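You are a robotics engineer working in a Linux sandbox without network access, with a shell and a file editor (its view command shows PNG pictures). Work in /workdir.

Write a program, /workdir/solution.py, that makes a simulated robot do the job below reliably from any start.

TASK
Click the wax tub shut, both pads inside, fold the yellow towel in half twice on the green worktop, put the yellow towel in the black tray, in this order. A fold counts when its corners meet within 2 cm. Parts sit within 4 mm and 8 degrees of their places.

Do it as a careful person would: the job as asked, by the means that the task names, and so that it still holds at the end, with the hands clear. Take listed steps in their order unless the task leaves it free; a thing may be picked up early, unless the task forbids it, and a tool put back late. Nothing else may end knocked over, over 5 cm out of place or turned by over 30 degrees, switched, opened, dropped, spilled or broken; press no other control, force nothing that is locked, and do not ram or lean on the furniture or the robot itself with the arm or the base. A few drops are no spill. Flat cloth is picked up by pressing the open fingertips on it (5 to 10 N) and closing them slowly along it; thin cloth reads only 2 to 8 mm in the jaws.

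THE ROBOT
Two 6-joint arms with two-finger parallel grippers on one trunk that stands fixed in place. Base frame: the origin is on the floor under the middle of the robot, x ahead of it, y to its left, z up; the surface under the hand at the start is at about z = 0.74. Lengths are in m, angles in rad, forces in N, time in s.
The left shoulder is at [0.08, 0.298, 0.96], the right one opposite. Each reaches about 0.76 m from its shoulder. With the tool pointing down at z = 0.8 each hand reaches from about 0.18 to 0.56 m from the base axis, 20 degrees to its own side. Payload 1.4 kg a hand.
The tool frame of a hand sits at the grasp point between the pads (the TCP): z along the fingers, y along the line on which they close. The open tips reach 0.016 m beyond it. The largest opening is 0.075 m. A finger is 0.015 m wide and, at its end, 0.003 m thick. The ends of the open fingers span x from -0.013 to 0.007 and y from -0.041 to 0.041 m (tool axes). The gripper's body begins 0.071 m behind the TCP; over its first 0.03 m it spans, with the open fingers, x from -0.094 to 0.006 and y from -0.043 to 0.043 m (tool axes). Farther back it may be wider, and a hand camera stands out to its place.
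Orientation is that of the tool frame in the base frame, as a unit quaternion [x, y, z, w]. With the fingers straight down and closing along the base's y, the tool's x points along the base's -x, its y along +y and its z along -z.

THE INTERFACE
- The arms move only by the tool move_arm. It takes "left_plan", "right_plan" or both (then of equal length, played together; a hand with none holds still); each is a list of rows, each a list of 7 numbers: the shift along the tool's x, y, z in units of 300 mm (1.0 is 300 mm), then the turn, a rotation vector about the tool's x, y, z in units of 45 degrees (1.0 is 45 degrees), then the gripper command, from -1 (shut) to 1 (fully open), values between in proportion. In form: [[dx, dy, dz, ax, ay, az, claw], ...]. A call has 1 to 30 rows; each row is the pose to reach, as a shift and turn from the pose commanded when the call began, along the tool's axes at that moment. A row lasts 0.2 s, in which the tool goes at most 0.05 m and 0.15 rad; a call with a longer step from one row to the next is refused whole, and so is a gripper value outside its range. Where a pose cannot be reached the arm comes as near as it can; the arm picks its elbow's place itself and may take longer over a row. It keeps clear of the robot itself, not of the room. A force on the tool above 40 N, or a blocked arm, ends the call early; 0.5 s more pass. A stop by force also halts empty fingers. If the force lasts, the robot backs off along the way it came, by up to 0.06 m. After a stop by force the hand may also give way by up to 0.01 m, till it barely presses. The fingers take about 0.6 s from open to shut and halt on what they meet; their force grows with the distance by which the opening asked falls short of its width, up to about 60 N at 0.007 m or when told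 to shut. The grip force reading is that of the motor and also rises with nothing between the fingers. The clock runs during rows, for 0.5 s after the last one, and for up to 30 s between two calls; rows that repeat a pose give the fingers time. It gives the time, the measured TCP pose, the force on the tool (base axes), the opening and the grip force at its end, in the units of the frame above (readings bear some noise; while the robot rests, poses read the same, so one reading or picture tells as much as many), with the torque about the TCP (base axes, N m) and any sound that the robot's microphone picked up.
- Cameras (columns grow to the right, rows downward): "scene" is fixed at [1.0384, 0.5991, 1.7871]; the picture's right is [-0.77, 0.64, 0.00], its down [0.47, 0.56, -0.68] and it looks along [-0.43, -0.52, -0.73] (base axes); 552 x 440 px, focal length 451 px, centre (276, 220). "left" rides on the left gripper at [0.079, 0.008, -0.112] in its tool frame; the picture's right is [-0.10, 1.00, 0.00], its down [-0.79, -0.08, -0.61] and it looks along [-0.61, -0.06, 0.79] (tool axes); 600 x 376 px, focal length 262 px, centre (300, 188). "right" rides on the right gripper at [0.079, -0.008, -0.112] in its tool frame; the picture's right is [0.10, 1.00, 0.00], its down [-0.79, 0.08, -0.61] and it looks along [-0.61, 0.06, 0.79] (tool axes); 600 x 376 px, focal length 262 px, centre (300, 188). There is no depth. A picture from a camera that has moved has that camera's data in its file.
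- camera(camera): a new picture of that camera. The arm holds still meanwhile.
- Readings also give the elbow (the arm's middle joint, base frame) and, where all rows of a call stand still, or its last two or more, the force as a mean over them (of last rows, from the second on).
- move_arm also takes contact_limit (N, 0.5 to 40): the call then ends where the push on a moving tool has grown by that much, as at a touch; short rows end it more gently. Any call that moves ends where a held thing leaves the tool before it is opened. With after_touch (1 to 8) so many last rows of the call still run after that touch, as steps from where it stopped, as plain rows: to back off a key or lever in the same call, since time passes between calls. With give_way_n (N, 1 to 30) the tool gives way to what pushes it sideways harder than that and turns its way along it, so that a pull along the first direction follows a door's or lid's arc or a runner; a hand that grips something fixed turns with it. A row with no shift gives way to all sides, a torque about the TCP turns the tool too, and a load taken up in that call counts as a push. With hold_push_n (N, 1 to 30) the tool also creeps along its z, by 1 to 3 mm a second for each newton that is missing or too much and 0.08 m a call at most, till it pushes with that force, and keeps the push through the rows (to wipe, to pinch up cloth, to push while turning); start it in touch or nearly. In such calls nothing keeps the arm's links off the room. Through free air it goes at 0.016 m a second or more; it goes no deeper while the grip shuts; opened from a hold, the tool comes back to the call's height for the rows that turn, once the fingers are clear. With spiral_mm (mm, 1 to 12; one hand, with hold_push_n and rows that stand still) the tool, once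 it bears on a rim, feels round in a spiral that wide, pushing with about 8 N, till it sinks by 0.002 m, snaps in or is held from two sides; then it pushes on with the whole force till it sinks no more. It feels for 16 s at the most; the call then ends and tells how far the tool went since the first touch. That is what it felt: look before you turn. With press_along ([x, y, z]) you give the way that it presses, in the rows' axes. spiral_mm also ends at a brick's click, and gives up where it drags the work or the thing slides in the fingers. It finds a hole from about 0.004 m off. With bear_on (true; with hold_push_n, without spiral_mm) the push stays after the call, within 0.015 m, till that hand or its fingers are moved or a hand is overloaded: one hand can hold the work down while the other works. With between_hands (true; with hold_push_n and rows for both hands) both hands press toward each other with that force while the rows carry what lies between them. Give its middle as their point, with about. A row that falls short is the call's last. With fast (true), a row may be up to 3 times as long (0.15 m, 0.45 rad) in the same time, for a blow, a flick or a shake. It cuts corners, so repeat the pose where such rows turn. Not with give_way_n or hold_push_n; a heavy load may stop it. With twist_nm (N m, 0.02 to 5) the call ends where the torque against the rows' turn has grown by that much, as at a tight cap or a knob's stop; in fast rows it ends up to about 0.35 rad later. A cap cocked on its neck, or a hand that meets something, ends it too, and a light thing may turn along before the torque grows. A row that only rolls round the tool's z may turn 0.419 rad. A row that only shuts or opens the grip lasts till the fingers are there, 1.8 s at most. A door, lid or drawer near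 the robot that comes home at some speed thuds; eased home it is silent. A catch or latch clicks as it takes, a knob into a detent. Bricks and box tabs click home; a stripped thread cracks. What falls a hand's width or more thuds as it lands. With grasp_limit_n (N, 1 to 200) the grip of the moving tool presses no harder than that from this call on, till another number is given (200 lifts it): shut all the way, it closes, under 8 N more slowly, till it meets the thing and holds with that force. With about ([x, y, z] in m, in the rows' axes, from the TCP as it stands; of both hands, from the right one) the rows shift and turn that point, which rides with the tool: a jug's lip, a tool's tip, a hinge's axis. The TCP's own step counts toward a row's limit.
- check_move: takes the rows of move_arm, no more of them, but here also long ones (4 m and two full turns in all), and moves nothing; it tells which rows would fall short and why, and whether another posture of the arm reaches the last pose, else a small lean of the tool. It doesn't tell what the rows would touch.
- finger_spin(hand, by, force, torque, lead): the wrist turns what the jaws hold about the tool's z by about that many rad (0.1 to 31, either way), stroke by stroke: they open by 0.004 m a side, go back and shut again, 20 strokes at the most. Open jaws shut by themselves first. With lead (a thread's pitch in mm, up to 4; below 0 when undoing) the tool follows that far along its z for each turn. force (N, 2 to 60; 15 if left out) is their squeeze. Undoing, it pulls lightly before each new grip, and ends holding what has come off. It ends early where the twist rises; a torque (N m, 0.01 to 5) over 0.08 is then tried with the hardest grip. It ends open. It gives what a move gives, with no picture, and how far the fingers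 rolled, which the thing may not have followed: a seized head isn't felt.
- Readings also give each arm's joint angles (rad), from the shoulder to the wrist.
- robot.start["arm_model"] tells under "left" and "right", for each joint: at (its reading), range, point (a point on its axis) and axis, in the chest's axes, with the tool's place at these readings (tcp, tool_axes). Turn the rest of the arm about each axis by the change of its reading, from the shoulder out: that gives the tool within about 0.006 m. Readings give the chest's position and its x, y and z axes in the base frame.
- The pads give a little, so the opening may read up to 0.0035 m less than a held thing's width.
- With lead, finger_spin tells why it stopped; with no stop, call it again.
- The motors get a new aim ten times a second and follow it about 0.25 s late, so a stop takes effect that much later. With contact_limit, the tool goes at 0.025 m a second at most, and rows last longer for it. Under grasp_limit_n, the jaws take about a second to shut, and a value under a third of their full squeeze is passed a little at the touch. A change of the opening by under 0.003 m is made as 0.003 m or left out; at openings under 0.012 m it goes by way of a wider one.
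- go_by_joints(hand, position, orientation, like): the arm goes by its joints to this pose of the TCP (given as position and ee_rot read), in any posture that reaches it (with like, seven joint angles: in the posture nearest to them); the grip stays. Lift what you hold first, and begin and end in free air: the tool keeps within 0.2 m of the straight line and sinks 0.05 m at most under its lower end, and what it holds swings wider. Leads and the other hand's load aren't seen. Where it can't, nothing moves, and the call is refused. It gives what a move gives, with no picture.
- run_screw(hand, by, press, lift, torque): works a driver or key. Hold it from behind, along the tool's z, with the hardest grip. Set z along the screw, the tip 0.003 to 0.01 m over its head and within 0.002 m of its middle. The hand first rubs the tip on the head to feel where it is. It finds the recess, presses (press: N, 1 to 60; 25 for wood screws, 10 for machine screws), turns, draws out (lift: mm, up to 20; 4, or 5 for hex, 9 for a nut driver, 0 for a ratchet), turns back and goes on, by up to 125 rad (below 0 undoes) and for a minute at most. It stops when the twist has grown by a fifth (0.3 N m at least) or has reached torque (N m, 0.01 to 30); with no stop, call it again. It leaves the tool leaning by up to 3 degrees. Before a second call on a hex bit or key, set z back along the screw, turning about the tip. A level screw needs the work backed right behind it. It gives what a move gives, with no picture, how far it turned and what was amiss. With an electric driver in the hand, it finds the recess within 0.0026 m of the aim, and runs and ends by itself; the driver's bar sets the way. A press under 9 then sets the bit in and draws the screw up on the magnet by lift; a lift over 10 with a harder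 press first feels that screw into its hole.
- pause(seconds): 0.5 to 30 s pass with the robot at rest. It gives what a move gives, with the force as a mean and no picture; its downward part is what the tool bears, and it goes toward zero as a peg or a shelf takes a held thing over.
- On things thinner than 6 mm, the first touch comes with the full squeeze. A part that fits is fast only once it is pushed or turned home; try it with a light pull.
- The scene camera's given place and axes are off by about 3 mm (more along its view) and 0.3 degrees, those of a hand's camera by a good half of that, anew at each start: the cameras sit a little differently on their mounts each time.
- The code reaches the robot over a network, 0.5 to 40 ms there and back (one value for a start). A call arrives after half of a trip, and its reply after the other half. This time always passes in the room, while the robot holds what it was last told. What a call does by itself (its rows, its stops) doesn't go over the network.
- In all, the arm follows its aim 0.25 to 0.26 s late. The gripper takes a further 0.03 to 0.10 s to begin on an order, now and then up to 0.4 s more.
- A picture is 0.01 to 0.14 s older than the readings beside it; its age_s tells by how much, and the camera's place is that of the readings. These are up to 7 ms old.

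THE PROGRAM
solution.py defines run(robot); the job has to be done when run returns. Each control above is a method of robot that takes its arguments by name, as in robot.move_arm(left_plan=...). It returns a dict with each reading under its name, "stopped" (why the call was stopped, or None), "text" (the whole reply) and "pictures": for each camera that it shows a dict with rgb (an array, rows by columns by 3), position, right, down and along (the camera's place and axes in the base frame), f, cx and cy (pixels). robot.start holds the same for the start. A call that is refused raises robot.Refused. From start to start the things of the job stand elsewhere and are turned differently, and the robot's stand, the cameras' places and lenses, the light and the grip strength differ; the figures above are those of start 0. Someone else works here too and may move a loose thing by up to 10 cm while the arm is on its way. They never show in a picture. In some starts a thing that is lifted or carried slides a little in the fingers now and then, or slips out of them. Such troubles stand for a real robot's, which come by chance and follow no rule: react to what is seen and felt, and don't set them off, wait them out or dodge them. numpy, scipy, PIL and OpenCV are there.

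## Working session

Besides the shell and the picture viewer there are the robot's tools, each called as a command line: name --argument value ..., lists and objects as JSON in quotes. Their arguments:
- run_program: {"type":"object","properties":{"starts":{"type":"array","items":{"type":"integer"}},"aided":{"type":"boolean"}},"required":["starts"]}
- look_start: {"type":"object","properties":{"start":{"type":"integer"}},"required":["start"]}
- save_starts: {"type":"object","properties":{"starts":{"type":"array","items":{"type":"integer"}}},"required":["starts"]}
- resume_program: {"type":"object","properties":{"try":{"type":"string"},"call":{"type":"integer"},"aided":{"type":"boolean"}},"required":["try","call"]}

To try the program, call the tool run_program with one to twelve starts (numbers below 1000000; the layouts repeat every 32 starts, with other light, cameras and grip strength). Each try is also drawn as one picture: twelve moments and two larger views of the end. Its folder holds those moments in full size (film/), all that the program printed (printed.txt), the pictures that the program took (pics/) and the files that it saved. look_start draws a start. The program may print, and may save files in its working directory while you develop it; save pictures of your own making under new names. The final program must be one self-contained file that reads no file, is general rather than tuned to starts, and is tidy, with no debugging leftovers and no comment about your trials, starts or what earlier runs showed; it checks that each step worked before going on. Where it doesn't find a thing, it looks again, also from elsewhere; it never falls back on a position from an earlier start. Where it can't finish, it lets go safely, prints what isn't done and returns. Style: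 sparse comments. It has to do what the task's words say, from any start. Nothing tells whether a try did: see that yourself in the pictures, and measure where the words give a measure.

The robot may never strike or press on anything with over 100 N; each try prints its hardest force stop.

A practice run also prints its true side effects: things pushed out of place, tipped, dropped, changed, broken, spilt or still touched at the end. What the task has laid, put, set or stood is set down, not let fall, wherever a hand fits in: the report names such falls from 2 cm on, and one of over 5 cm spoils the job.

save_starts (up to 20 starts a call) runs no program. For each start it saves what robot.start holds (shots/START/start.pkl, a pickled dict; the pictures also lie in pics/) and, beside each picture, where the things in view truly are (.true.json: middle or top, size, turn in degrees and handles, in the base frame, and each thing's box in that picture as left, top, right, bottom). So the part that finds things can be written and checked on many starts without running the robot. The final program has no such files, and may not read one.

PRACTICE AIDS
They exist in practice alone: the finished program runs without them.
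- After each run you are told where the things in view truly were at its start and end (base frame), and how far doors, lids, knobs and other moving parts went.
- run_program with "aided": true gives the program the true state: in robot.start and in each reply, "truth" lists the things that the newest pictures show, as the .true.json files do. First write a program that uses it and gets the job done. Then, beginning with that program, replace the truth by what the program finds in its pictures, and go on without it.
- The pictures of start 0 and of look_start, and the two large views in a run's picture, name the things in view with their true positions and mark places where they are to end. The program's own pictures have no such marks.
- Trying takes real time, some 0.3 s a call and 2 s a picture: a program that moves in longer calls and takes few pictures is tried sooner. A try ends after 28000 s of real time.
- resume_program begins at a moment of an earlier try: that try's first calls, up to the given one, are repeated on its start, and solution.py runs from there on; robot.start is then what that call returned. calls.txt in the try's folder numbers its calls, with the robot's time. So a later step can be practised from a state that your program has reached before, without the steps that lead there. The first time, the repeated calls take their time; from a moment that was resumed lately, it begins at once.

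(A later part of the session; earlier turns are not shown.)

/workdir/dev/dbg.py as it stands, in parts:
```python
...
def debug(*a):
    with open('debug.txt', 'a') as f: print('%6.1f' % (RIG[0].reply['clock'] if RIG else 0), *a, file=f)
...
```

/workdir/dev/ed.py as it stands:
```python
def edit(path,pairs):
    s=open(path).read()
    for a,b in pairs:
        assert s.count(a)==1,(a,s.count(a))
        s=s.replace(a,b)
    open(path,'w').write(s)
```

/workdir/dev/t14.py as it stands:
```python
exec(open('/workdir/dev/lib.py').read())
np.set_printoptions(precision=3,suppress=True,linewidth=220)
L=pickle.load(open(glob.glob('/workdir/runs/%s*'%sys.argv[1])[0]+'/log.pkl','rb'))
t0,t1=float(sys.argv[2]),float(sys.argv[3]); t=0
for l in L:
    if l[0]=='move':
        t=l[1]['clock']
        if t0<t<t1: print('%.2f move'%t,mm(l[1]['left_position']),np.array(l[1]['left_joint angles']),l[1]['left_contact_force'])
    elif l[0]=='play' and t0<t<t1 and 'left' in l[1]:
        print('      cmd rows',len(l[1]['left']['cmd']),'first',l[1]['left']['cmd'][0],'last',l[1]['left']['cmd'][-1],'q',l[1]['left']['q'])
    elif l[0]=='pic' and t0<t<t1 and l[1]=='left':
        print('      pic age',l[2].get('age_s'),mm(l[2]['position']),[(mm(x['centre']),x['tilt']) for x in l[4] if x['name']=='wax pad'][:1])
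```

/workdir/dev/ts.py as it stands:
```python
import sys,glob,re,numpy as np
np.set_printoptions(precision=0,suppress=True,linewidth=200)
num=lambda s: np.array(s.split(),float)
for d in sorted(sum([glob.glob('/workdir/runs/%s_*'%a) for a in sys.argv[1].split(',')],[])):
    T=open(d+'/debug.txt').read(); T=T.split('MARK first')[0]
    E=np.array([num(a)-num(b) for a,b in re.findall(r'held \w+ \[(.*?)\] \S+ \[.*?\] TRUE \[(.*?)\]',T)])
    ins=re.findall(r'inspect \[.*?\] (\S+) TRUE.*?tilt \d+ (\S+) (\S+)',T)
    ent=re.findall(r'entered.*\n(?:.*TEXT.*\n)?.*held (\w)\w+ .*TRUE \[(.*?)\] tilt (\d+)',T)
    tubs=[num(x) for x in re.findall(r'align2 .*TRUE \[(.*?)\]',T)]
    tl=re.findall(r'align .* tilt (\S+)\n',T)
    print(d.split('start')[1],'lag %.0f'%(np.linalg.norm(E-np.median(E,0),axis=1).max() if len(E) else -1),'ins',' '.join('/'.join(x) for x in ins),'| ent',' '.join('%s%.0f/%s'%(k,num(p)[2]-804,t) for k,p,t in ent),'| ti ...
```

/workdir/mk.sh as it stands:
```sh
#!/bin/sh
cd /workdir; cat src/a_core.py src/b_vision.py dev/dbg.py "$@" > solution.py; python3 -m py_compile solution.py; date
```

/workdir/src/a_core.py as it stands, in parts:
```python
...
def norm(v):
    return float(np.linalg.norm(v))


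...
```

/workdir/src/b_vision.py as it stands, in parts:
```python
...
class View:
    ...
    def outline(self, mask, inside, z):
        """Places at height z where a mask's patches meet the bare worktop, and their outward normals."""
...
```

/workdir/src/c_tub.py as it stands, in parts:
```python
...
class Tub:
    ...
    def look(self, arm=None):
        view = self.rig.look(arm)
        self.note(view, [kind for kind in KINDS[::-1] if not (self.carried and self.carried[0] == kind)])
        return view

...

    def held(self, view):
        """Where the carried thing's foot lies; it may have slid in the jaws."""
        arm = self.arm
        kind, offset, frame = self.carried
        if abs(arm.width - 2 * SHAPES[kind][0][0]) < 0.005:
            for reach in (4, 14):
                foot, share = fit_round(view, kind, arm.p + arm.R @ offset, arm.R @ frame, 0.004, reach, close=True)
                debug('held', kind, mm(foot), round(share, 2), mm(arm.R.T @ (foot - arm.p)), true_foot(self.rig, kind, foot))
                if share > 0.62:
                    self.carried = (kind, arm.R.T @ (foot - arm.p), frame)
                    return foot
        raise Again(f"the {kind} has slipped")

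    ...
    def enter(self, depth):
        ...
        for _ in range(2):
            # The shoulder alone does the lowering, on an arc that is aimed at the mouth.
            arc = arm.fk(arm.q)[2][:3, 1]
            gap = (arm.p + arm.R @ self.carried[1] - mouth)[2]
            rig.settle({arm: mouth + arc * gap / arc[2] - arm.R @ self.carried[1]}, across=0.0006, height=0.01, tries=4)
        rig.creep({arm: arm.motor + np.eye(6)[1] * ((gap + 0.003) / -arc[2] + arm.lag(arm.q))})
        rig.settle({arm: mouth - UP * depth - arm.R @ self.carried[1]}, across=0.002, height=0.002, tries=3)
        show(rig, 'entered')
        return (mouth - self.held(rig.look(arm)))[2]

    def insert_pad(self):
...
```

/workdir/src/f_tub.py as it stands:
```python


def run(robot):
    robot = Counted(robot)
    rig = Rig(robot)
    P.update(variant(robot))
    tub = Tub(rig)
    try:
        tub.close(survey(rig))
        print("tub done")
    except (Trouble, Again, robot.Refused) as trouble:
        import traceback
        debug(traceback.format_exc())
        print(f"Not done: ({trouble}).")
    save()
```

View /workdir/dev/v.png

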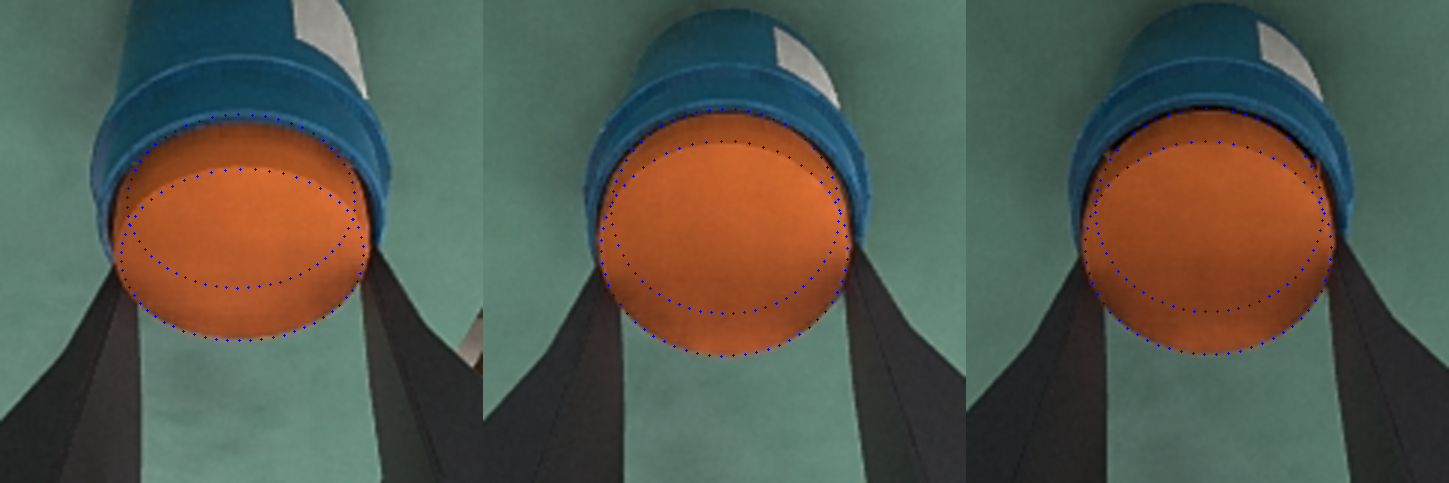

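```bash
cd /workdir && cat > /tmp/e.py <<'EOF'
exec(open('dev/ed.py').read())
edit('src/c_tub.py', [
("def held(self, view):", "def held(self, view, least=0.62):"),
("if share > 0.62:", "if share > least:"),
("""        return (mouth - self.held(rig.look(arm)))[2]
""", """        # The rim now hides part of its outline.
        return (mouth - self.held(rig.look(arm), 0.42))[2]
"""),
])
EOF
python3 /tmp/e.py && ./mk.sh src/c_tub.py src/d_towel.py src/e_survey.py src/f_tub.py
```

```text
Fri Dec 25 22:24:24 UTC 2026
```

run_program --starts '[1016,211,354,216]' --aided true

```text
start 1016: the program ran to its end; ended at 213 s after 210 calls; force stops 0; side effects: none; picture: runs/114_start1016/film.png
truly, at the start (base frame, m): wax tub middle [0.499, 0.211, 0.772], turned -107.0 degrees; wax pad middle [0.4, 0.306, 0.748], turned -57.0 degrees; wax pad middle [0.279, 0.285, 0.748], turned 52.0 degrees; tub lid middle [0.35, 0.464, 0.747], turned 10.0 degrees; yellow towel middle [0.448, -0.032, 0.744], its own corners [[0.251, 0.113, 0.744], [0.293, -0.227, 0.743], [0.647, -0.186, 0.745], [0.601, 0.167, 0.744]], 98% lying open; green worktop top [0.552, -0.05, 0.74], turned -90.0 degrees; black tray top [0.41, -0.4, 0.744], turned -90.0 degrees; red tray middle [0.31, 0.86, 0.753], turned -90.0 degrees
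truly, at the end (base frame, m): wax tub middle [0.501, 0.209, 0.772], turned -108.0 degrees; tub lid middle [0.501, 0.209, 0.799], turned -30.0 degrees; yellow towel middle [0.448, -0.032, 0.744], its own corners [[0.251, 0.113, 0.744], [0.293, -0.227, 0.743], [0.647, -0.186, 0.745], [0.601, 0.167, 0.744]], 98% lying open; green worktop top [0.552, -0.05, 0.74], turned -90.0 degrees; black tray top [0.41, -0.4, 0.744], turned -90.0 degrees; black tray middle [0.41, -0.4, 0.76], turned -90.0 degrees
tub done

start 211: the program ran to its end; ended at 301 s after 254 calls; force stops 0; side effects: none; picture: runs/114_start211/film.png
truly, at the start (base frame, m): wax tub middle [0.488, 0.405, 0.772], turned 141.0 degrees; wax pad middle [0.659, 0.239, 0.748], turned 0.0 degrees; wax pad middle [0.575, 0.167, 0.748], turned 83.0 degrees; tub lid middle [0.394, 0.114, 0.747], turned 21.0 degrees; yellow towel middle [0.594, -0.083, 0.744], its own corners [[0.394, 0.059, 0.744], [0.442, -0.281, 0.743], [0.796, -0.234, 0.745], [0.744, 0.118, 0.744]], 98% lying open; green worktop top [0.652, -0.1, 0.74], turned -90.0 degrees; black tray top [0.51, -0.45, 0.744], turned -90.0 degrees
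truly, at the end (base frame, m): wax tub middle [0.472, 0.455, 0.772], turned 138.0 degrees; tub lid middle [0.472, 0.455, 0.799], turned 32.0 degrees; yellow towel middle [0.594, -0.083, 0.744], its own corners [[0.394, 0.059, 0.744], [0.442, -0.281, 0.743], [0.796, -0.234, 0.745], [0.744, 0.118, 0.744]], 98% lying open; green worktop top [0.652, -0.1, 0.74], turned -90.0 degrees; black tray top [0.51, -0.45, 0.744], turned -90.0 degrees; black tray middle [0.51, -0.45, 0.76], turned -90.0 degrees; red tray middle [0.41, 0.81, 0.753], turned -90.0 degrees; folded gray t-shirt middle [0.696, 0.828, 0.749], turned -91.0 degrees; folded gray t-shirt middle [0.7, 0.838, 0.769], turned -89.0 degrees
tub done

start 354: the program ran to its end; ended at 201 s after 181 calls; force stops 0; side effects: none; picture: runs/114_start354/film.png
truly, at the start (base frame, m): wax tub middle [0.426, 0.425, 0.772], turned 135.0 degrees; wax pad middle [0.539, 0.415, 0.748], turned 43.0 degrees; wax pad middle [0.638, 0.208, 0.748], turned -52.0 degrees; tub lid middle [0.418, 0.275, 0.747], turned 55.0 degrees; yellow towel middle [0.516, -0.048, 0.744], its own corners [[0.322, 0.102, 0.744], [0.357, -0.24, 0.743], [0.712, -0.206, 0.745], [0.673, 0.147, 0.744]], 98% lying open; green worktop top [0.602, -0.05, 0.74], turned -90.0 degrees; black tray top [0.46, -0.4, 0.744], turned -90.0 degrees; red tray middle [0.36, 0.86, 0.753], turned -90.0 degrees
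truly, at the end (base frame, m): wax tub middle [0.424, 0.425, 0.772], turned 134.0 degrees; tub lid middle [0.424, 0.425, 0.799], turned 78.0 degrees; yellow towel middle [0.516, -0.048, 0.744], its own corners [[0.322, 0.102, 0.744], [0.357, -0.24, 0.743], [0.712, -0.206, 0.745], [0.673, 0.147, 0.744]], 98% lying open; green worktop top [0.602, -0.05, 0.74], turned -90.0 degrees; black tray top [0.46, -0.4, 0.744], turned -90.0 degrees; black tray middle [0.46, -0.4, 0.76], turned -90.0 degrees
tub done

start 216: the program ran to its end; ended at 142 s after 152 calls; force stops 0; side effects: none; picture: runs/114_start216/film.png
truly, at the start (base frame, m): wax tub middle [0.499, 0.211, 0.772], turned -107.0 degrees; wax pad middle [0.4, 0.306, 0.748], turned -57.0 degrees; wax pad middle [0.279, 0.285, 0.748], turned 52.0 degrees; tub lid middle [0.35, 0.464, 0.747], turned 10.0 degrees; yellow towel middle [0.448, -0.032, 0.744], its own corners [[0.251, 0.113, 0.744], [0.293, -0.227, 0.743], [0.647, -0.186, 0.745], [0.601, 0.167, 0.744]], 98% lying open; green worktop top [0.552, -0.05, 0.74], turned -90.0 degrees; black tray top [0.41, -0.4, 0.744], turned -90.0 degrees
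truly, at the end (base frame, m): wax tub middle [0.497, 0.211, 0.772], turned -108.0 degrees; tub lid middle [0.497, 0.211, 0.799], turned -34.0 degrees; yellow towel middle [0.448, -0.032, 0.744], its own corners [[0.251, 0.113, 0.744], [0.293, -0.227, 0.743], [0.647, -0.186, 0.745], [0.601, 0.167, 0.744]], 98% lying open; green worktop top [0.552, -0.05, 0.74], turned -90.0 degrees; black tray top [0.41, -0.4, 0.744], turned -90.0 degrees; black tray middle [0.41, -0.4, 0.76], turned -90.0 degrees
tub done
```

```bash
cd /workdir && python3 dev/ts.py 114; grep -n "anchored\|reach\|hover" runs/114_*/debug.txt | cut -c1-200; grep -v TEXT runs/114_start211/debug.txt | cut -c1-200 | sed -n 20,90p
```

```text
1016 lag 30 ins 0.99/0.0/1.0 0.99/45.0/0.95 0.99/45.0/0.95 0.99/65.0/0.96 0.97/65.0/0.96 | ent p-4/2 p-5/1 l-2/2 l-12/1 | tilt 0 0 0 0 | press 8 shut [('53.2', '0.97')] ['the pad has moved', 'the lid has slipped']
211 lag 5 ins 0.97/0.0/1.0 0.96/0.0/1.0 0.99/47.0/0.95 0.93/49.0/0.95 1.0/49.0/0.95 0.94/49.0/0.94 0.98/43.0/0.95 0.98/49.0/0.95 0.97/49.0/0.94 0.99/47.0/0.94 0.99/49.0/0.95 0.94/49.0/0.95 0.95/65.0/0.97 | ent p-5/1 p-4/2 l-9/1 | tilt 0 15 0 | press 14 shut [('51.5', '0.96')] ['the pad needs another grip', 'the pad is out of reach', 'the pad is out of reach', 'the pad is out of reach', 'the pad is out of reach', 'the pad is out of reach', 'the pad is out of reach', 'the pad is out of reach', 'the pad is out of reach', 'the pad is out of reach']
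216 lag 8 ins 0.99/0.0/1.0 0.99/45.0/0.95 0.98/67.0/0.97 | ent p-1/1 p-1/1 l-2/2 | tilt 0 0 0 0 | press 14 shut [('51.1', '0.96')] 
354 lag 6 ins 0.99/0.0/1.0 0.99/47.0/0.95 0.99/47.0/0.95 0.97/47.0/0.94 0.99/63.0/0.97 | ent p-4/1 p-4/1 p-4/1 l-9/1 | tilt 0 0 0 0 | press 14 shut [('52.1', '0.95')] ['the pad has moved', 'the pad needs another grip']
runs/114_start211/debug.txt:3:  21.6 hover tub [487.1 392.5 740. ] [487.1 392.5 740. ] 0.0
runs/114_start211/debug.txt:4:  24.5 hover tub [463.3 454.1 740. ] [475.5 454.5 732.3] 0.79
runs/114_start211/debug.txt:7:  34.1 hover pad [646.4 247.8 740. ] [665.6 238.6 734. ] 1.0
runs/114_start211/debug.txt:29: 112.7 hover pad [569.6 177.6 740. ] [581.2 165.6 732.9] 1.0
runs/114_start211/debug.txt:30: 112.7 AGAIN the pad is out of reach
runs/114_start211/debug.txt:33: 124.2 hover pad [566.3 177.  740. ] [580.7 166.2 732.6] 0.99
runs/114_start211/debug.txt:34: 124.2 AGAIN the pad is out of reach
runs/114_start211/debug.txt:37: 135.6 hover pad [566.4 176.3 740. ] [581.4 165.5 732.5] 1.0
runs/114_start211/debug.txt:38: 135.6 AGAIN the pad is out of reach
runs/114_start211/debug.txt:41: 146.9 hover pad [565.3 179.9 740. ] [580.6 165.6 732.7] 1.0
runs/114_start211/debug.txt:42: 146.9 AGAIN the pad is out of reach
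runs/114_start211/debug.txt:45: 158.2 hover pad [567.2 176.4 740. ] [581.  165.4 732.8] 0.99
runs/114_start211/debug.txt:46: 158.2 AGAIN the pad is out of reach
runs/114_start211/debug.txt:49: 169.5 hover pad [566.6 176.4 740. ] [581.3 165.4 732.5] 1.0
runs/114_start211/debug.txt:50: 169.5 AGAIN the pad is out of reach
runs/114_start211/debug.txt:53: 180.8 hover pad [566.5 176.6 740. ] [581.3 165.7 732.7] 1.01
runs/114_start211/debug.txt:54: 180.8 AGAIN the pad is out of reach
runs/114_start211/debug.txt:57: 192.1 hover pad [566.1 176.7 740. ] [580.9 165.3 732.7] 0.99
runs/114_start211/debug.txt:58: 192.1 AGAIN the pad is out of reach
runs/114_start211/debug.txt:61: 203.4 hover pad [565.8 176.9 740. ] [581.3 165.5 732.7] 1.0
runs/114_start211/debug.txt:62: 203.4 AGAIN the pad is out of reach
runs/114_start211/debug.txt:63: 209.9 hover tub [490.6 408.7 740. ] [490.6 408.7 740. ] 0.0
runs/114_start354/debug.txt:28: 103.4 TEXT ["left hand out of reach, approached as far as the arm can: row 1 (row 1: the arm would meet the robot's body; short by 0.012 m and 0.017 rad)"]
runs/114_start354/debug.txt:29: 107.3 anchored [-6.1 -1.  -8.1]
  83.6 held pad [368.6 320.5 754.7] 0.89 [-0.4 -1.5 10.1] TRUE [369. 322. 764.] tilt 0
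  87.5 held pad [485.3 453.9 834.5] 0.85 [-0.5 -1.4 10. ] TRUE [483. 455. 844.] tilt 0
  87.5 align [475.1 453.9 731.3] [475.2 454.2 731.3] 0.68 TRUE [473. 454. 740.] tilt 0 tilt 0.0
  90.2 held pad [468.1 452.1 800.3] 0.88 [-0.6 -1.6 10. ] TRUE [467. 453. 810.] tilt 1
  90.2 align2 [474.3 454.3 731.3] 0.54 TRUE [473. 454. 740.] tilt 0
 101.6 entered | l tip [475.7 456.5 800.7] F [5.9 2.  2.4] w 44.7 g 22
 102.8 held pad [474.  455.3 793. ] 0.86 [ 1.4 -1.1  7.5] TRUE [474. 456. 799.] tilt 1
 108.0 shut [-7.5 -0.3 49.3] 0.18 TRUE [394. 114. 740.] tilt 0
 108.0 inspect [474.8 452.9 730.9] 0.99 TRUE [473. 455. 740.] tilt 0 47.0 0.95 [[0.769, 0.785, 0], [0.74, 0.756, 0]]
 112.7 hover pad [569.6 177.6 740. ] [581.2 165.6 732.9] 1.0
 112.7 AGAIN the pad is out of reach
 119.4 shut [ 9.3 -2.6 49.7] 0.23 TRUE [394. 114. 740.] tilt 0
 119.4 inspect [475.7 452.9 728.9] 0.93 TRUE [473. 455. 740.] tilt 0 49.0 0.95 [[0.769, 0.785, 0], [0.74, 0.756, 0]]
 124.2 hover pad [566.3 177.  740. ] [580.7 166.2 732.6] 0.99
 124.2 AGAIN the pad is out of reach
 130.9 shut [11.3 -1.3 48.6] 0.22 TRUE [394. 114. 740.] tilt 0
 130.9 inspect [475.6 452.6 729.5] 1.0 TRUE [473. 455. 740.] tilt 0 49.0 0.95 [[0.769, 0.785, 0], [0.74, 0.756, 0]]
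 135.6 hover pad [566.4 176.3 740. ] [581.4 165.5 732.5] 1.0
 135.6 AGAIN the pad is out of reach
 142.2 shut [10.9 -1.  50. ] 0.19 TRUE [394. 114. 740.] tilt 0
 142.2 inspect [475.8 453.1 730.7] 0.94 TRUE [473. 455. 740.] tilt 0 49.0 0.94 [[0.769, 0.785, 0], [0.74, 0.756, 0]]
 146.9 hover pad [565.3 179.9 740. ] [580.6 165.6 732.7] 1.0
 146.9 AGAIN the pad is out of reach
 153.6 shut [-8.1 -0.5 48.7] 0.19 TRUE [394. 114. 740.] tilt 0
 153.6 inspect [474.7 451.1 730.4] 0.98 TRUE [473. 455. 740.] tilt 0 43.0 0.95 [[0.769, 0.785, 0], [0.74, 0.756, 0]]
 158.2 hover pad [567.2 176.4 740. ] [581.  165.4 732.8] 0.99
 158.2 AGAIN the pad is out of reach
 164.8 shut [10.4 -2.5 48.4] 0.25 TRUE [394. 114. 740.] tilt 0
 164.8 inspect [475.7 452.8 729.4] 0.98 TRUE [473. 455. 740.] tilt 0 49.0 0.95 [[0.769, 0.785, 0], [0.74, 0.756, 0]]
 169.5 hover pad [566.6 176.4 740. ] [581.3 165.4 732.5] 1.0
 169.5 AGAIN the pad is out of reach
 176.1 shut [ 7.   4.3 52.7] 0.09 TRUE [394. 114. 740.] tilt 0
 176.1 inspect [475.4 453.  729.5] 0.97 TRUE [473. 455. 740.] tilt 0 49.0 0.94 [[0.769, 0.785, 0], [0.74, 0.756, 0]]
 180.8 hover pad [566.5 176.6 740. ] [581.3 165.7 732.7] 1.01
 180.8 AGAIN the pad is out of reach
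 187.4 shut [11.4 -2.3 46.8] 0.28 TRUE [394. 114. 740.] tilt 0
 187.4 inspect [475.6 452.7 729. ] 0.99 TRUE [473. 455. 740.] tilt 0 47.0 0.94 [[0.769, 0.785, 0], [0.74, 0.756, 0]]
 192.1 hover pad [566.1 176.7 740. ] [580.9 165.3 732.7] 0.99
 192.1 AGAIN the pad is out of reach
 198.8 shut [-9.  -3.5 53. ] 0.16 TRUE [394. 114. 740.] tilt 0
 198.8 inspect [475.3 452.7 728.9] 0.99 TRUE [473. 455. 740.] tilt 0 49.0 0.95 [[0.769, 0.785, 0], [0.74, 0.756, 0]]
 203.4 hover pad [565.8 176.9 740. ] [581.3 165.5 732.7] 1.0
 203.4 AGAIN the pad is out of reach
 209.9 hover tub [490.6 408.7 740. ] [490.6 408.7 740. ] 0.0
 213.8 shut [ 6.   5.7 52.6] 0.08 TRUE [394. 114. 740.] tilt 0
 213.8 inspect [475.4 456.6 730.9] 0.94 TRUE [473. 455. 740.] tilt 0 49.0 0.95 [[0.769, 0.785, 0], [0.74, 0.756, 0]]
 221.4 pick pad [582.  165.7 732.6] [579.8 162.7 732.4] 0.93 TRUE [575. 167. 740.] tilt 0 tilt 0.2617993877991494
 223.9 pick pad [579.8 162.7 732.4] [579.8 163.3 733.1] 0.91 TRUE [575. 167. 740.] tilt 0 tilt 0.2617993877991494
 225.5 floor 1.9 | l tip [575.8 162.1 736.3] F [-3.  -1.   5.4] w 74.6 g 0
 230.0 settled [ 0.2  0.4 -0.2] | l tip [580.  163.7 741.8] F [ 6.4 -1.8 -1. ] w 74.6 g 0
 235.4 held pad [576.7 162.4 754. ] 0.86 [ 2.9 -2.1 10.6] TRUE [572. 167. 761.] tilt 0
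 240.2 held pad [477.9 460.3 832.1] 0.82 [ 3.5 -1.5 10.9] TRUE [473. 460. 840.] tilt 1
 240.2 align [476.3 455.8 733. ] [476.2 455.5 733. ] 0.58 TRUE [473. 455. 740.] tilt 0 tilt 0.2617993877991494
 242.8 held pad [471.4 454.3 808.2] 0.83 [ 2.9 -1.2 11.1] TRUE [468. 452. 816.] tilt 2
 242.8 align2 [475.5 457.7 733. ] 0.52 TRUE [473. 455. 740.] tilt 0
 250.3 entered | l tip [473.5 457.7 804.4] F [-1.1 -0.3  1.1] w 44.7 g 22
 251.6 held pad [473.  456.5 793.1] 0.81 [ 3.5 -1.  10.6] TRUE [470. 454. 800.] tilt 2
 257.4 shut [ 5.7  5.8 50.1] 0.2 TRUE [394. 114. 740.] tilt 0
 257.4 inspect [472.1 459.4 731. ] 0.95 TRUE [472. 454. 740.] tilt 0 65.0 0.97 [[0.785, 0.801, 0]]
 265.2 pick lid [395.5 109.3 729.7] [394.9 107.9 732. ] 0.99 TRUE [394. 114. 740.] tilt 0 tilt 0.0
 267.7 pick lid [394.9 107.9 732. ] [394.7 107.7 732.3] 0.98 TRUE [394. 114. 740.] tilt 0 tilt 0.0
 269.4 floor 4.1 | l tip [390.8 110.  736.4] F [0.1 0.7 8.5] w 74.6 g 0
 272.6 settled [ 1.  -0.5  0. ] | l tip [395.7 107.2 740.9] F [ 1.4 -1.3 -1.2] w 74.6 g 0
 277.2 held lid [392.5 107.2 754. ] 0.91 [ 2.2 -2.3  9.1] TRUE [393. 113. 761.] tilt 0
 282.3 held lid [492.9 452.1 835.8] 0.94 [ 2.5 -2.   9.4] TRUE [490. 456. 845.] tilt 1
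 282.3 align [474.7 450.6 730.6] [474.8 450.5 730.6] 0.61 TRUE [472. 454. 740.] tilt 0 tilt 0.0
 285.2 held lid [471.2 449.1 805.7] 0.96 [ 2.6 -1.8  9.3] TRUE [470. 452. 815.] tilt 1
 285.2 align2 [473.1 452.9 730.6] 0.44 TRUE [472. 454. 740.] tilt 0
 292.1 entered | l tip [476.7 453.7 796.3] F [-0.3 -0.4  0.2] w 57.5 g 41
 293.4 held lid [473.6 452.7 786.9] 0.96 [ 2.5 -2.1  9.2] TRUE [472. 455. 795.] tilt 1
 294.4 press 8 | l tip [475.5 453.  791.7] F [-0.6  0.3  8.4] w 57.5 g 41
```

```bash
cd /workdir && grep -v TEXT runs/114_start1016/debug.txt | cut -c1-200 | sed -n 16,70p
```

```text
  58.6 shut [-5.   3.3 47.6] 0.22 TRUE [350. 464. 740.] tilt 0
  58.6 inspect [501.9 210.5 737.8] 0.99 TRUE [499. 211. 740.] tilt 0 45.0 0.95 [[0.769, 0.785, 0], [0.74, 0.756, 0]]
  65.8 pick pad [275.1 286.4 740.7] [275.1 286.4 740.7] 0.0 TRUE [334. 237. 740.] tilt 0 tilt 0.0
  65.8 AGAIN the pad has moved
  72.3 shut [-6.1  2.9 47.7] 0.21 TRUE [350. 464. 740.] tilt 0
  72.3 inspect [500.3 211.5 736.8] 0.99 TRUE [499. 211. 740.] tilt 0 45.0 0.95 [[0.769, 0.785, 0], [0.74, 0.756, 0]]
  78.4 pick pad [330.9 239.2 739.9] [330.7 238.7 739. ] 1.0 TRUE [334. 237. 740.] tilt 0 tilt 0.0
  81.1 pick pad [330.7 238.7 739. ] [330.3 238.8 738.5] 0.94 TRUE [334. 237. 740.] tilt 0 tilt 0.0
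  82.7 floor 0.9 | l tip [326.3 239.3 739.4] F [-0.5  0.4  8.2] w 74.6 g 0
  84.1 settled [-1.9 -0.  -0.7] | l tip [328.4 238.8 745.7] F [ 0.2 -0.8 -3.3] w 74.6 g 0
  89.6 held pad [329.5 238.7 762.3] 0.84 [-2.2  0.5  7.6] TRUE [332. 237. 764.] tilt 0
  93.7 held pad [526.2 205.7 835.1] 0.8 [-2.   0.4  7.3] TRUE [520. 206. 837.] tilt 0
  93.7 align [504.3 210.4 738.5] [504.4 210.4 738.5] 0.76 TRUE [499. 211. 740.] tilt 0 tilt 0.0
  96.4 held pad [499.6 211.4 810.4] 0.83 [-1.9  0.5  7.3] TRUE [497. 211. 814.] tilt 1
  96.4 align2 [501.1 210.9 738.5] 0.52 TRUE [499. 211. 740.] tilt 0
 102.9 entered | l tip [499.3 210.9 803.9] F [ 1.9 -0.5  0. ] w 44.9 g 23
 104.2 held pad [498.9 211.8 799.2] 0.87 [0.4 0.8 4.8] TRUE [499. 210. 799.] tilt 1
 108.7 shut [-6.   1.2 49.6] 0.2 TRUE [350. 464. 740.] tilt 0
 108.7 inspect [502.1 211.3 737.8] 0.99 TRUE [499. 211. 740.] tilt 0 65.0 0.96 [[0.769, 0.785, 0], [0.785, 0.801, 0]]
 115.7 pick lid [349.1 465.5 737.2] [347.4 467.1 737.1] 0.96 TRUE [350. 464. 740.] tilt 0 tilt 0.0
 118.3 pick lid [347.4 467.1 737.1] [347.3 467.4 737.3] 0.98 TRUE [350. 464. 740.] tilt 0 tilt 0.0
 120.0 floor 1.4 | l tip [343.1 465.  738.6] F [-0.2 -0.3  8. ] w 74.6 g 0
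 124.4 settled [ 0.4  0.4 -0.5] | l tip [347.6 467.7 742.6] F [ 2.5  1.3 -0.9] w 74.9 g 0
 128.7 held lid [343.6 465.5 761.4] 0.9 [1.8 0.3 5.6] TRUE [346. 463. 763.] tilt 1
 133.7 held lid [528.  203.3 837.6] 0.8 [1.4 0.5 5.6] TRUE [519. 202. 838.] tilt 1
 133.7 align [507.8 212.2 739.3] [507.7 212.1 739.3] 0.66 TRUE [499. 211. 740.] tilt 0 tilt 0.0
 136.6 held lid [504.6 213.7 812.5] 0.87 [1.4 0.6 5.3] TRUE [502. 213. 815.] tilt 2
 136.6 align2 [501.8 211.1 739.3] 0.36 TRUE [499. 211. 740.] tilt 0
 146.4 entered | l tip [508.3 211.  804.1] F [-2.4  0.3  6.6] w 58.1 g 40
 147.7 held lid [507.1 211.7 798.7] 0.87 [1.3 0.6 5.4] TRUE [504. 212. 802.] tilt 2
 148.7 press 8 | l tip [508.5 210.6 802.9] F [ 5.  -0.7 13.6] w 58.1 g 40
 149.6 press 14 | l tip [508.4 210.4 799. ] F [ 5.3  0.1 17.3] w 58.1 g 40
 150.6 press 20 | l tip [507.2 209.4 792.6] F [ 2.9  0.3 18.6] w 58.1 g 40
 151.5 press 26 | l tip [505.8 209.6 788.2] F [ 2.   0.  24.7] w 58.1 g 40
 152.4 press 32 | l tip [504.  210.  781.9] F [ 1.2 -0.4 29.8] w 58.1 g 40
 156.6 held lid [557.9 202.2 831.2] 0.31 [-1.7 -0.6  6.8] TRUE [533. 209. 814.] tilt 15
 156.6 held lid [559.4 201.6 822.9] 0.26 [-2.8 -0.9 15.1] TRUE [533. 209. 814.] tilt 15
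 156.6 AGAIN the lid has slipped
 168.0 shut [-5.6  1.3 49.9] 0.19 TRUE [371. 323. 740.] tilt 0
 168.0 inspect [500.2 211.4 737.4] 0.97 TRUE [498. 210. 740.] tilt 0 65.0 0.96 [[0.785, 0.801, 0]]
 174.3 pick lid [369.5 323.9 737.4] [368.9 324.5 736.8] 0.98 TRUE [371. 323. 740.] tilt 0 tilt 0.0
 177.0 pick lid [368.9 324.5 736.8] [368.2 324.9 736.6] 0.98 TRUE [371. 323. 740.] tilt 0 tilt 0.0
 178.7 floor 1.6 | l tip [363.8 324.4 738.2] F [-0.3  1.   8.7] w 74.9 g 0
 179.8 settled [-1.  -0.2 -0.8] | l tip [367.3 324.7 741.8] F [-0.3 -0.2 -1.1] w 74.9 g 0
 183.9 held lid [367.3 325.  761.5] 0.86 [-0.9  0.3  3.8] TRUE [370. 323. 763.] tilt 0
 188.1 held lid [526.1 204.7 840.5] 0.8 [-0.8  0.5  3.9] TRUE [519. 205. 842.] tilt 0
 188.1 align [504.1 210.8 738.4] [504.  210.6 738.4] 0.68 TRUE [498. 210. 740.] tilt 0 tilt 0.0
 191.0 held lid [500.1 210.  815.6] 0.83 [-1.   0.6  4. ] TRUE [498. 209. 820.] tilt 1
 191.0 align2 [499.9 210.9 738.4] 0.43 TRUE [498. 210. 740.] tilt 0
 205.2 entered | l tip [501.2 210.4 801.1] F [-4.6  1.1  7.3] w 58.4 g 41
 206.4 held lid [503.8 210.6 789. ] 0.83 [-0.9  0.7  3.7] TRUE [501. 210. 792.] tilt 1
 207.4 press 8 | l tip [502.6 210.  790.1] F [ 3.2 -0.6 11.9] w 58.4 g 41
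 213.1 shut [ 2.  -0.2 53.2] 0.97 TRUE [501. 209. 792.] tilt 0
```

```bash
cd /workdir && cat > dev/al.py <<'EOF'
import sys,glob,re,numpy as np
np.set_printoptions(precision=1,suppress=True,linewidth=200)
num=lambda s: np.array(s.split(),float)
R=[]
for d in sorted(sum([glob.glob('/workdir/runs/%s_*'%a) for a in sys.argv[1].split(',')],[])):
    try: T=open(d+'/debug.txt').read()
    except: continue
    for m in re.finditer(r'align \[(.*?)\] \[(.*?)\] (\S+) TRUE.*\n(?:.*TEXT.*\n)?.*held (\w+) \[(.*?)\] \S+ \[.*?\] TRUE \[(.*?)\].*\n.*align2 \[(.*?)\] (\S+) TRUE \[(.*?)\]',T):
        a,mo,sh,k,h,ht,a2,s2,tt=m.groups()
        e=num(h)-num(ht); t=num(tt)+e
        R.append((d.split('/')[-1],k,float(s2),np.linalg.norm((num(a2)-num(a))[:2]),(num(mo)-t)[:2],(num(a2)-t)[:2]))
print(len(R))
for k in ('pad','lid'):
    S=[r for r in R if r[1]==k]
    print(k,len(S),'err1',np.percentile([np.linalg.norm(r[4]) for r in S],[50,90,100]),'err2',np.percentile([np.linalg.norm(r[5]) for r in S],[50,90,100]),'share',np.percentile([100*r[2] for r in S],[0,5,25,50]))
for r in R:
    if r[3]>3.5 or r[2]<0.28 or np.linalg.norm(r[5])>2.5: print(r[0],r[1],'share',r[2],'diff %.1f'%r[3],'err1',r[4],'err2',r[5])
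EOF
ls runs | cut -d_ -f1 | uniq | tail -25 | tr '\n' ' '; python3 dev/al.py $(seq -s, 95 114)
```

```text
090 091 092 093 094 095 096 097 098 099 100 101 102 103 104 105 106 107 108 109 110 111 112 113 114 74
pad 50 err1 [ 1.6  6.1 42.1] err2 [ 1.3  5.3 50.3] share [ 4.  10.  53.  58.5]
lid 24 err1 [1.7 4.1 6.1] err2 [1.4 1.9 2. ] share [30.  31.3 36.8 42.5]
111_start1016 pad share 0.33 diff 8.0 err1 [ 5.1 -1.5] err2 [-2.7  0.2]
111_start1016 pad share 0.15 diff 3.5 err1 [10.7 -2.1] err2 [13.2 -4.4]
111_start1016 pad share 0.1 diff 3.0 err1 [26.2 -5.8] err2 [28.3 -4. ]
111_start1016 pad share 0.06 diff 8.8 err1 [ 40.6 -11.2] err2 [ 47.2 -17.5]
111_start1016 pad share 0.1 diff 3.9 err1 [22.5 -4.6] err2 [19.1 -2.2]
111_start1016 pad share 0.04 diff 3.6 err1 [35.9 -6.9] err2 [ 36.8 -10.6]
113_start1016 pad share 0.58 diff 3.7 err1 [ 3.8 -0.3] err2 [ 0.1 -0.4]
113_start1016 lid share 0.33 diff 4.2 err1 [2.3 1. ] err2 [-1.7  0.3]
113_start1016 lid share 0.46 diff 4.7 err1 [3.1 0.8] err2 [-1.4 -0.3]
113_start1016 lid share 0.34 diff 4.4 err1 [3.8 0.4] err2 [-0.7 -0.3]
113_start1018 pad share 0.58 diff 2.3 err1 [-4.5 -3.3] err2 [-4.  -1.7]
113_start216 pad share 0.57 diff 5.4 err1 [ 4.1 -0.7] err2 [-1.  0.]
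113_start216 pad share 0.55 diff 5.8 err1 [ 4.4 -1.6] err2 [-0.9 -0.1]
113_start216 pad share 0.51 diff 5.4 err1 [ 3.2 -1.2] err2 [-1.9 -0.4]
113_start216 pad share 0.53 diff 5.1 err1 [ 3.2 -1.1] err2 [-1.7 -0.5]
113_start216 pad share 0.55 diff 4.4 err1 [ 3.4 -0.5] err2 [-0.7  0. ]
113_start216 pad share 0.55 diff 6.9 err1 [ 4.9 -2.1] err2 [-1.5 -0.3]
113_start216 lid share 0.46 diff 6.7 err1 [5.9 0.3] err2 [-0.8 -0.5]
114_start1016 pad share 0.6 diff 3.9 err1 [ 3.9 -0.1] err2 [-0.1 -0.2]
114_start1016 lid share 0.36 diff 6.1 err1 [6.1 0.4] err2 [ 0.2 -0.6]
114_start1016 lid share 0.43 diff 4.2 err1 [ 3.9 -0.4] err2 [-0.2 -0.1]
114_start216 pad share 0.5 diff 5.5 err1 [ 4.1 -0.8] err2 [-1.1 -0.3]
114_start216 pad share 0.53 diff 5.4 err1 [ 3.6 -1. ] err2 [-1.4  0.1]
114_start216 pad share 0.55 diff 6.2 err1 [ 4.6 -1.7] err2 [-1.3 -0.1]
114_start216 lid share 0.42 diff 5.6 err1 [4.1 0.3] err2 [-1.3 -0.1]
```

```bash
cd /workdir && grep -v "TEXT ..heard" runs/114_start354/debug.txt | cut -c1-200 | sed -n 18,70p; python3 dev/t14.py 114_start354 96 112 | cut -c1-220; cat dev/bias.py
```

```text
  70.8 pick pad [639.6 210.8 737.5] [639.6 210.8 737.5] 0.0 TRUE [700. 242. 740.] tilt 0 tilt 0.5235987755982988
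  70.8 AGAIN the pad has moved
  77.8 shut [ 3.5  6.3 53.3] 0.08 TRUE [418. 275. 740.] tilt 0
  77.8 inspect [423.3 428.2 740.8] 0.99 TRUE [426. 425. 740.] tilt 0 47.0 0.95 [[0.769, 0.785, 0], [0.74, 0.756, 0]]
  86.5 pick pad [702.6 245.6 737.1] [702.9 245.1 739. ] 0.87 TRUE [700. 242. 740.] tilt 0 tilt 0.6981317007977318
  89.0 pick pad [702.9 245.1 739. ] [702.5 244.8 738.1] 0.86 TRUE [700. 242. 740.] tilt 0 tilt 0.6981317007977318
  90.6 floor 0.7 | l tip [698.4 246.4 742. ] F [-1.3 -0.6  7.5] w 75.0 g 0
  92.9 settled [-1.2  1.4 -0.2] | l tip [701.3 246.2 745.6] F [ 2.3 -1.   0.2] w 75.0 g 0
  98.0 held pad [702.4 245.8 760.7] 0.87 [ 3.5 -0.2  5.8] TRUE [699. 242. 761.] tilt 0
  98.0 AGAIN the pad needs another grip
 103.4 TEXT ["left hand out of reach, approached as far as the arm can: row 1 (row 1: the arm would meet the robot's body; short by 0.012 m and 0.017 rad)"]
 107.3 anchored [-6.1 -1.  -8.1]
 111.1 shut [ 2.2  9.1 52.9] 0.06 TRUE [418. 275. 740.] tilt 0
 111.1 inspect [423.1 428.2 740.4] 0.97 TRUE [426. 425. 740.] tilt 0 47.0 0.94 [[0.769, 0.785, 0], [0.74, 0.756, 0]]
 117.1 pick pad [318.8 301.2 741.1] [318.4 300.9 740.9] 1.0 TRUE [322. 299. 740.] tilt 0 tilt 0.0
 119.9 pick pad [318.4 300.9 740.9] [318.4 300.8 740.9] 0.99 TRUE [322. 299. 740.] tilt 0 tilt 0.0
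 121.6 floor 1.3 | l tip [314.1 301.2 742.2] F [-0.4 -0.6  8.1] w 75.0 g 0
 122.9 settled [-1.4  0.4 -1.4] | l tip [317.  301.3 747.7] F [-0.3  0.2 -1.5] w 75.0 g 0
 128.0 held pad [316.4 301.2 766.1] 0.87 [-1.6 -0.   6.5] TRUE [320. 299. 765.] tilt 0
 132.0 held pad [452.4 441.3 837. ] 0.84 [-1.2  0.   6.6] TRUE [454. 439. 837.] tilt 0
 132.0 align [422.8 427.5 740.8] [423.1 427.6 740.7] 0.88 TRUE [426. 425. 740.] tilt 0 tilt 0.0
 134.9 held pad [420.3 427.1 816.1] 0.83 [-1.  -0.1  6.7] TRUE [423. 425. 817.] tilt 1
 134.9 align2 [422.4 427.7 740.8] 0.62 TRUE [426. 425. 740.] tilt 0
 141.8 entered | l tip [422.8 428.1 807.3] F [ 1.4  0.7 -0.2] w 45.0 g 22
 143.0 held pad [420.4 427.4 804.6] 0.84 [2.5 0.2 2.7] TRUE [427. 426. 800.] tilt 1
 145.6 held pad [450.3 438.3 834.1] 0.87 [-1.2  0.2  6.7] TRUE [453. 435. 834.] tilt 1
 145.6 align [421.2 428.2 741.2] [421.5 428.2 741.2] 0.83 TRUE [425. 425. 740.] tilt 0 tilt 0.0
 148.5 held pad [418.5 427.1 817.7] 0.83 [-1.3  0.2  6.9] TRUE [421. 424. 819.] tilt 1
 148.5 align2 [421.1 427.7 741.2] 0.63 TRUE [425. 425. 740.] tilt 0
 156.8 entered | l tip [419.3 426.9 807.4] F [-3.1 -0.2  0.3] w 45.0 g 22
 158.0 held pad [419.9 427.5 800. ] 0.85 [-0.9  0.5  6.6] TRUE [423. 425. 800.] tilt 1
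 162.5 shut [ 1.4  9.4 52.4] 0.03 TRUE [418. 275. 740.] tilt 0
 162.5 inspect [422.3 428.1 740.4] 0.99 TRUE [425. 425. 740.] tilt 0 63.0 0.97 [[0.769, 0.785, 0], [0.785, 0.801, 0]]
 168.4 pick lid [416.  279.  738.5] [415.1 277.7 738.7] 0.98 TRUE [418. 275. 740.] tilt 0 tilt 0.0
 170.8 pick lid [415.1 277.7 738.7] [415.1 277.7 739. ] 1.0 TRUE [418. 275. 740.] tilt 0 tilt 0.0
 172.5 floor 1.6 | l tip [411.4 277.7 740.6] F [-0.7  0.8  8.1] w 75.0 g 0
 175.8 settled [-1.5 -0.1 -1.3] | l tip [413.6 277.5 743.8] F [ 1.4 -0.4 -2.4] w 75.0 g 0
 179.7 held lid [412.7 277.5 762.6] 0.83 [-0.7 -0.1  4.4] TRUE [416. 276. 763.] tilt 0
 183.5 held lid [448.3 440.  840.7] 0.81 [-1.1 -0.   4.3] TRUE [450. 439. 841.] tilt 0
 183.5 align [421.7 426.3 740.2] [422.3 426.2 740.2] 0.72 TRUE [425. 425. 740.] tilt 0 tilt 0.0
 186.4 held lid [418.7 425.6 818.6] 0.82 [-0.7  0.1  4.6] TRUE [421. 423. 819.] tilt 0
 186.4 align2 [420.7 427.3 740.2] 0.45 TRUE [425. 425. 740.] tilt 0
 192.2 entered | l tip [421.7 426.9 801.1] F [-1.5 -0.4  1.1] w 58.0 g 50
 193.5 held lid [421.6 427.  795.3] 0.84 [-0.5  0.1  4.4] TRUE [424. 424. 795.] tilt 1
 194.5 press 8 | l tip [420.6 426.6 795.9] F [1.5 0.5 8.5] w 58.0 g 50
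 195.4 press 14 | l tip [420.8 426.9 793.7] F [ 1.4 -0.3 14.3] w 58.0 g 50
 201.0 shut [ 3.   0.7 52.1] 0.95 TRUE [424. 425. 792.] tilt 0
96.80 move [692.9 243.8 792.8] [ 0.086  1.133  0.     0.983  0.255  1.55  -0.026] [0.5, -1.1, -1.5]
      cmd rows 4 first [ 0.084  1.128  0.985  0.239  1.551 -0.023] last [ 0.084  1.097  0.962  0.277  1.55  -0.037] q [ 0.085  1.133  0.983  0.255  1.55  -0.026]
98.00 move [692.9 243.8 793. ] [ 0.086  1.133  0.     0.983  0.257  1.55  -0.028] [0.9, -0.4, -2.3]
      pic age 0.046 [558.9 267.3 817.8] [(array([426., 426., 777.]), 0)]
102.70 move [310.9 302.4 785. ] [-0.159  0.019  0.     2.929 -0.482  1.237 -0.428] [1.4, -1.3, 2.5]
      cmd rows 20 first [ 0.085  1.059  0.943  0.334  1.552 -0.026] last [-0.164  0.029  2.935 -0.506  1.226 -0.436] q [-0.159  0.019  2.929 -0.482  1.237 -0.428]
103.40 move [314. 303. 786.] [-0.159  0.026  0.     2.929 -0.503  1.237 -0.428] [1.0, -0.2, 2.8]
      cmd rows 5 first [-0.155  0.087  2.949 -0.555  1.238 -0.426] last [-0.155  0.242  2.955 -0.739  1.226 -0.425] q [-0.159  0.025  2.929 -0.503  1.237 -0.428]
104.50 move [314.3 302.8 786.4] [-0.159  0.026  0.     2.929 -0.503  1.236 -0.428] [0.4, -0.3, 1.6]
      cmd rows 2 first [-0.159  0.025  2.929 -0.503  1.237 -0.428] last [-0.159  0.025  2.929 -0.503  1.237 -0.428] q [-0.159  0.024  2.929 -0.503  1.236 -0.428]
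106.50 move [312.1 301.9 866.8] [-0.157 -0.431  0.     2.761  0.119  1.236 -0.429] [0.9, -1.6, -2.2]
      cmd rows 7 first [-0.156 -0.095  2.896 -0.371  1.237 -0.426] last [-0.156 -0.443  2.744  0.128  1.237 -0.426] q [-0.157 -0.432  2.761  0.12   1.236 -0.429]
107.30 move [310.8 301.6 866.1] [-0.155 -0.431  0.     2.761  0.126  1.236 -0.428] [-0.1, -0.1, -3.0]
109.90 move [426.  433.3 857.3] [-0.356  0.623  0.     1.487  0.956  1.545 -0.042] [-4.7, -1.7, -1.0]
      cmd rows 9 first [-0.197 -0.272  2.623  0.195  1.286 -0.381] last [-0.36   0.655  1.447  0.99   1.555 -0.026] q [-0.356  0.623  1.487  0.956  1.545 -0.042]
111.10 move [423.2 432.3 857.8] [-0.356  0.623  0.     1.485  0.97   1.546 -0.035] [-4.5, -2.0, -0.1]
      pic age 0.041 [337.5 415.  964. ] [(array([426., 426., 777.]), 0)]
import pickle,sys,glob,numpy as np
np.set_printoptions(precision=0,suppress=True,linewidth=200)
for d in sorted(sum([glob.glob('/workdir/runs/%s*'%a) for a in sys.argv[1].split(',')],[])):
  L=pickle.load(open(d+'/log.pkl','rb'))
  for name in sys.argv[2:] or ['left']:
    seg=[[]]; tags=['start']
    for l in L:
        if l[0]=='play' and name in l[1]:
            if l[2]: seg.append([]); tags.append(l[2][:12]); continue
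            x=l[1][name]; c=x['cmd']
            if len(c)>=3 and np.abs(x['force']).max()<9:
                seg[-1].append((c[-1]-np.vstack([x['q0'],c])[max(0,len(c)-4)],x['q']-c[-1]))
    s=''
    for t,S in zip(tags,seg):
        if len(S)<8: continue
        S=np.array(S); b=[]
        for j in range(6):
            up,dn=S[S[:,0,j]>.04,1,j],S[S[:,0,j]<-.04,1,j]
            b.append((np.median(up)+np.median(dn))/2 if len(up) and len(dn) else np.nan)
        s+=' | %s n%d %s'%(t,len(S),np.array(b)*1000)
    print(d.split('start')[1],name[0],s)
```

```bash
cd /workdir && cat > dev/ld.py <<'EOF'
import sys,glob,re,numpy as np
np.set_printoptions(precision=1,suppress=True,linewidth=200)
num=lambda s: np.array(s.split(),float)
for d in sorted(sum([glob.glob('/workdir/runs/%s_*'%a) for a in sys.argv[1].split(',')],[])):
    try: T=open(d+'/debug.txt').read()
    except: continue
    s=''
    for m in re.finditer(r'align2 \[(.*?)\] (\S+) TRUE.*\n(?:.*TEXT.*\n)?.*entered.*F \[(.*?)\].*\n.*held lid \[(.*?)\] \S+ \[.*?\] TRUE \[(.*?)\].*\n((?:.*(?:press|TEXT).*\n)*)',T):
        a,sh,F,h,ht,rest=m.groups()
        s+=' | depth %.1f true %.0f Fz %.0f presses %d %s'%(num(a)[2]+65-num(h)[2],804-num(ht)[2],num(F)[2],rest.count('press'),'snap' if 'snap' in rest else 'NO')
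    if s: print(d.split('/')[-1],s)
EOF
python3 dev/ld.py $(seq -s, 100 114)
```

```text
113_start1016  | depth 5.2 true 3 Fz 12 presses 5 NO | depth 6.4 true 4 Fz 11 presses 5 NO | depth 12.0 true 14 Fz 4 presses 1 snap
113_start1018  | depth 12.9 true 11 Fz -1 presses 2 snap
113_start1020  | depth 2.4 true 1 Fz 9 presses 0 NO | depth 11.4 true 11 Fz 3 presses 2 snap
113_start1022  | depth 9.0 true 8 Fz 1 presses 2 snap
113_start211  | depth 11.5 true 11 Fz 0 presses 1 snap
113_start216  | depth 6.3 true 2 Fz 5 presses 3 snap
113_start346  | depth 12.0 true 11 Fz -0 presses 2 snap
113_start348  | depth 9.1 true 8 Fz 1 presses 2 snap
113_start350  | depth 11.3 true 10 Fz 1 presses 2 snap
113_start353  | depth 11.7 true 11 Fz 0 presses 1 snap
113_start354  | depth 4.0 true 2 Fz 10 presses 0 NO | depth 11.9 true 11 Fz 2 presses 2 snap
114_start1016  | depth 5.6 true 2 Fz 7 presses 5 NO | depth 14.4 true 12 Fz 7 presses 1 snap
114_start211  | depth 8.7 true 9 Fz 0 presses 2 snap
114_start216  | depth 6.1 true 2 Fz 5 presses 2 snap
114_start354  | depth 9.9 true 9 Fz 1 presses 2 snap
```

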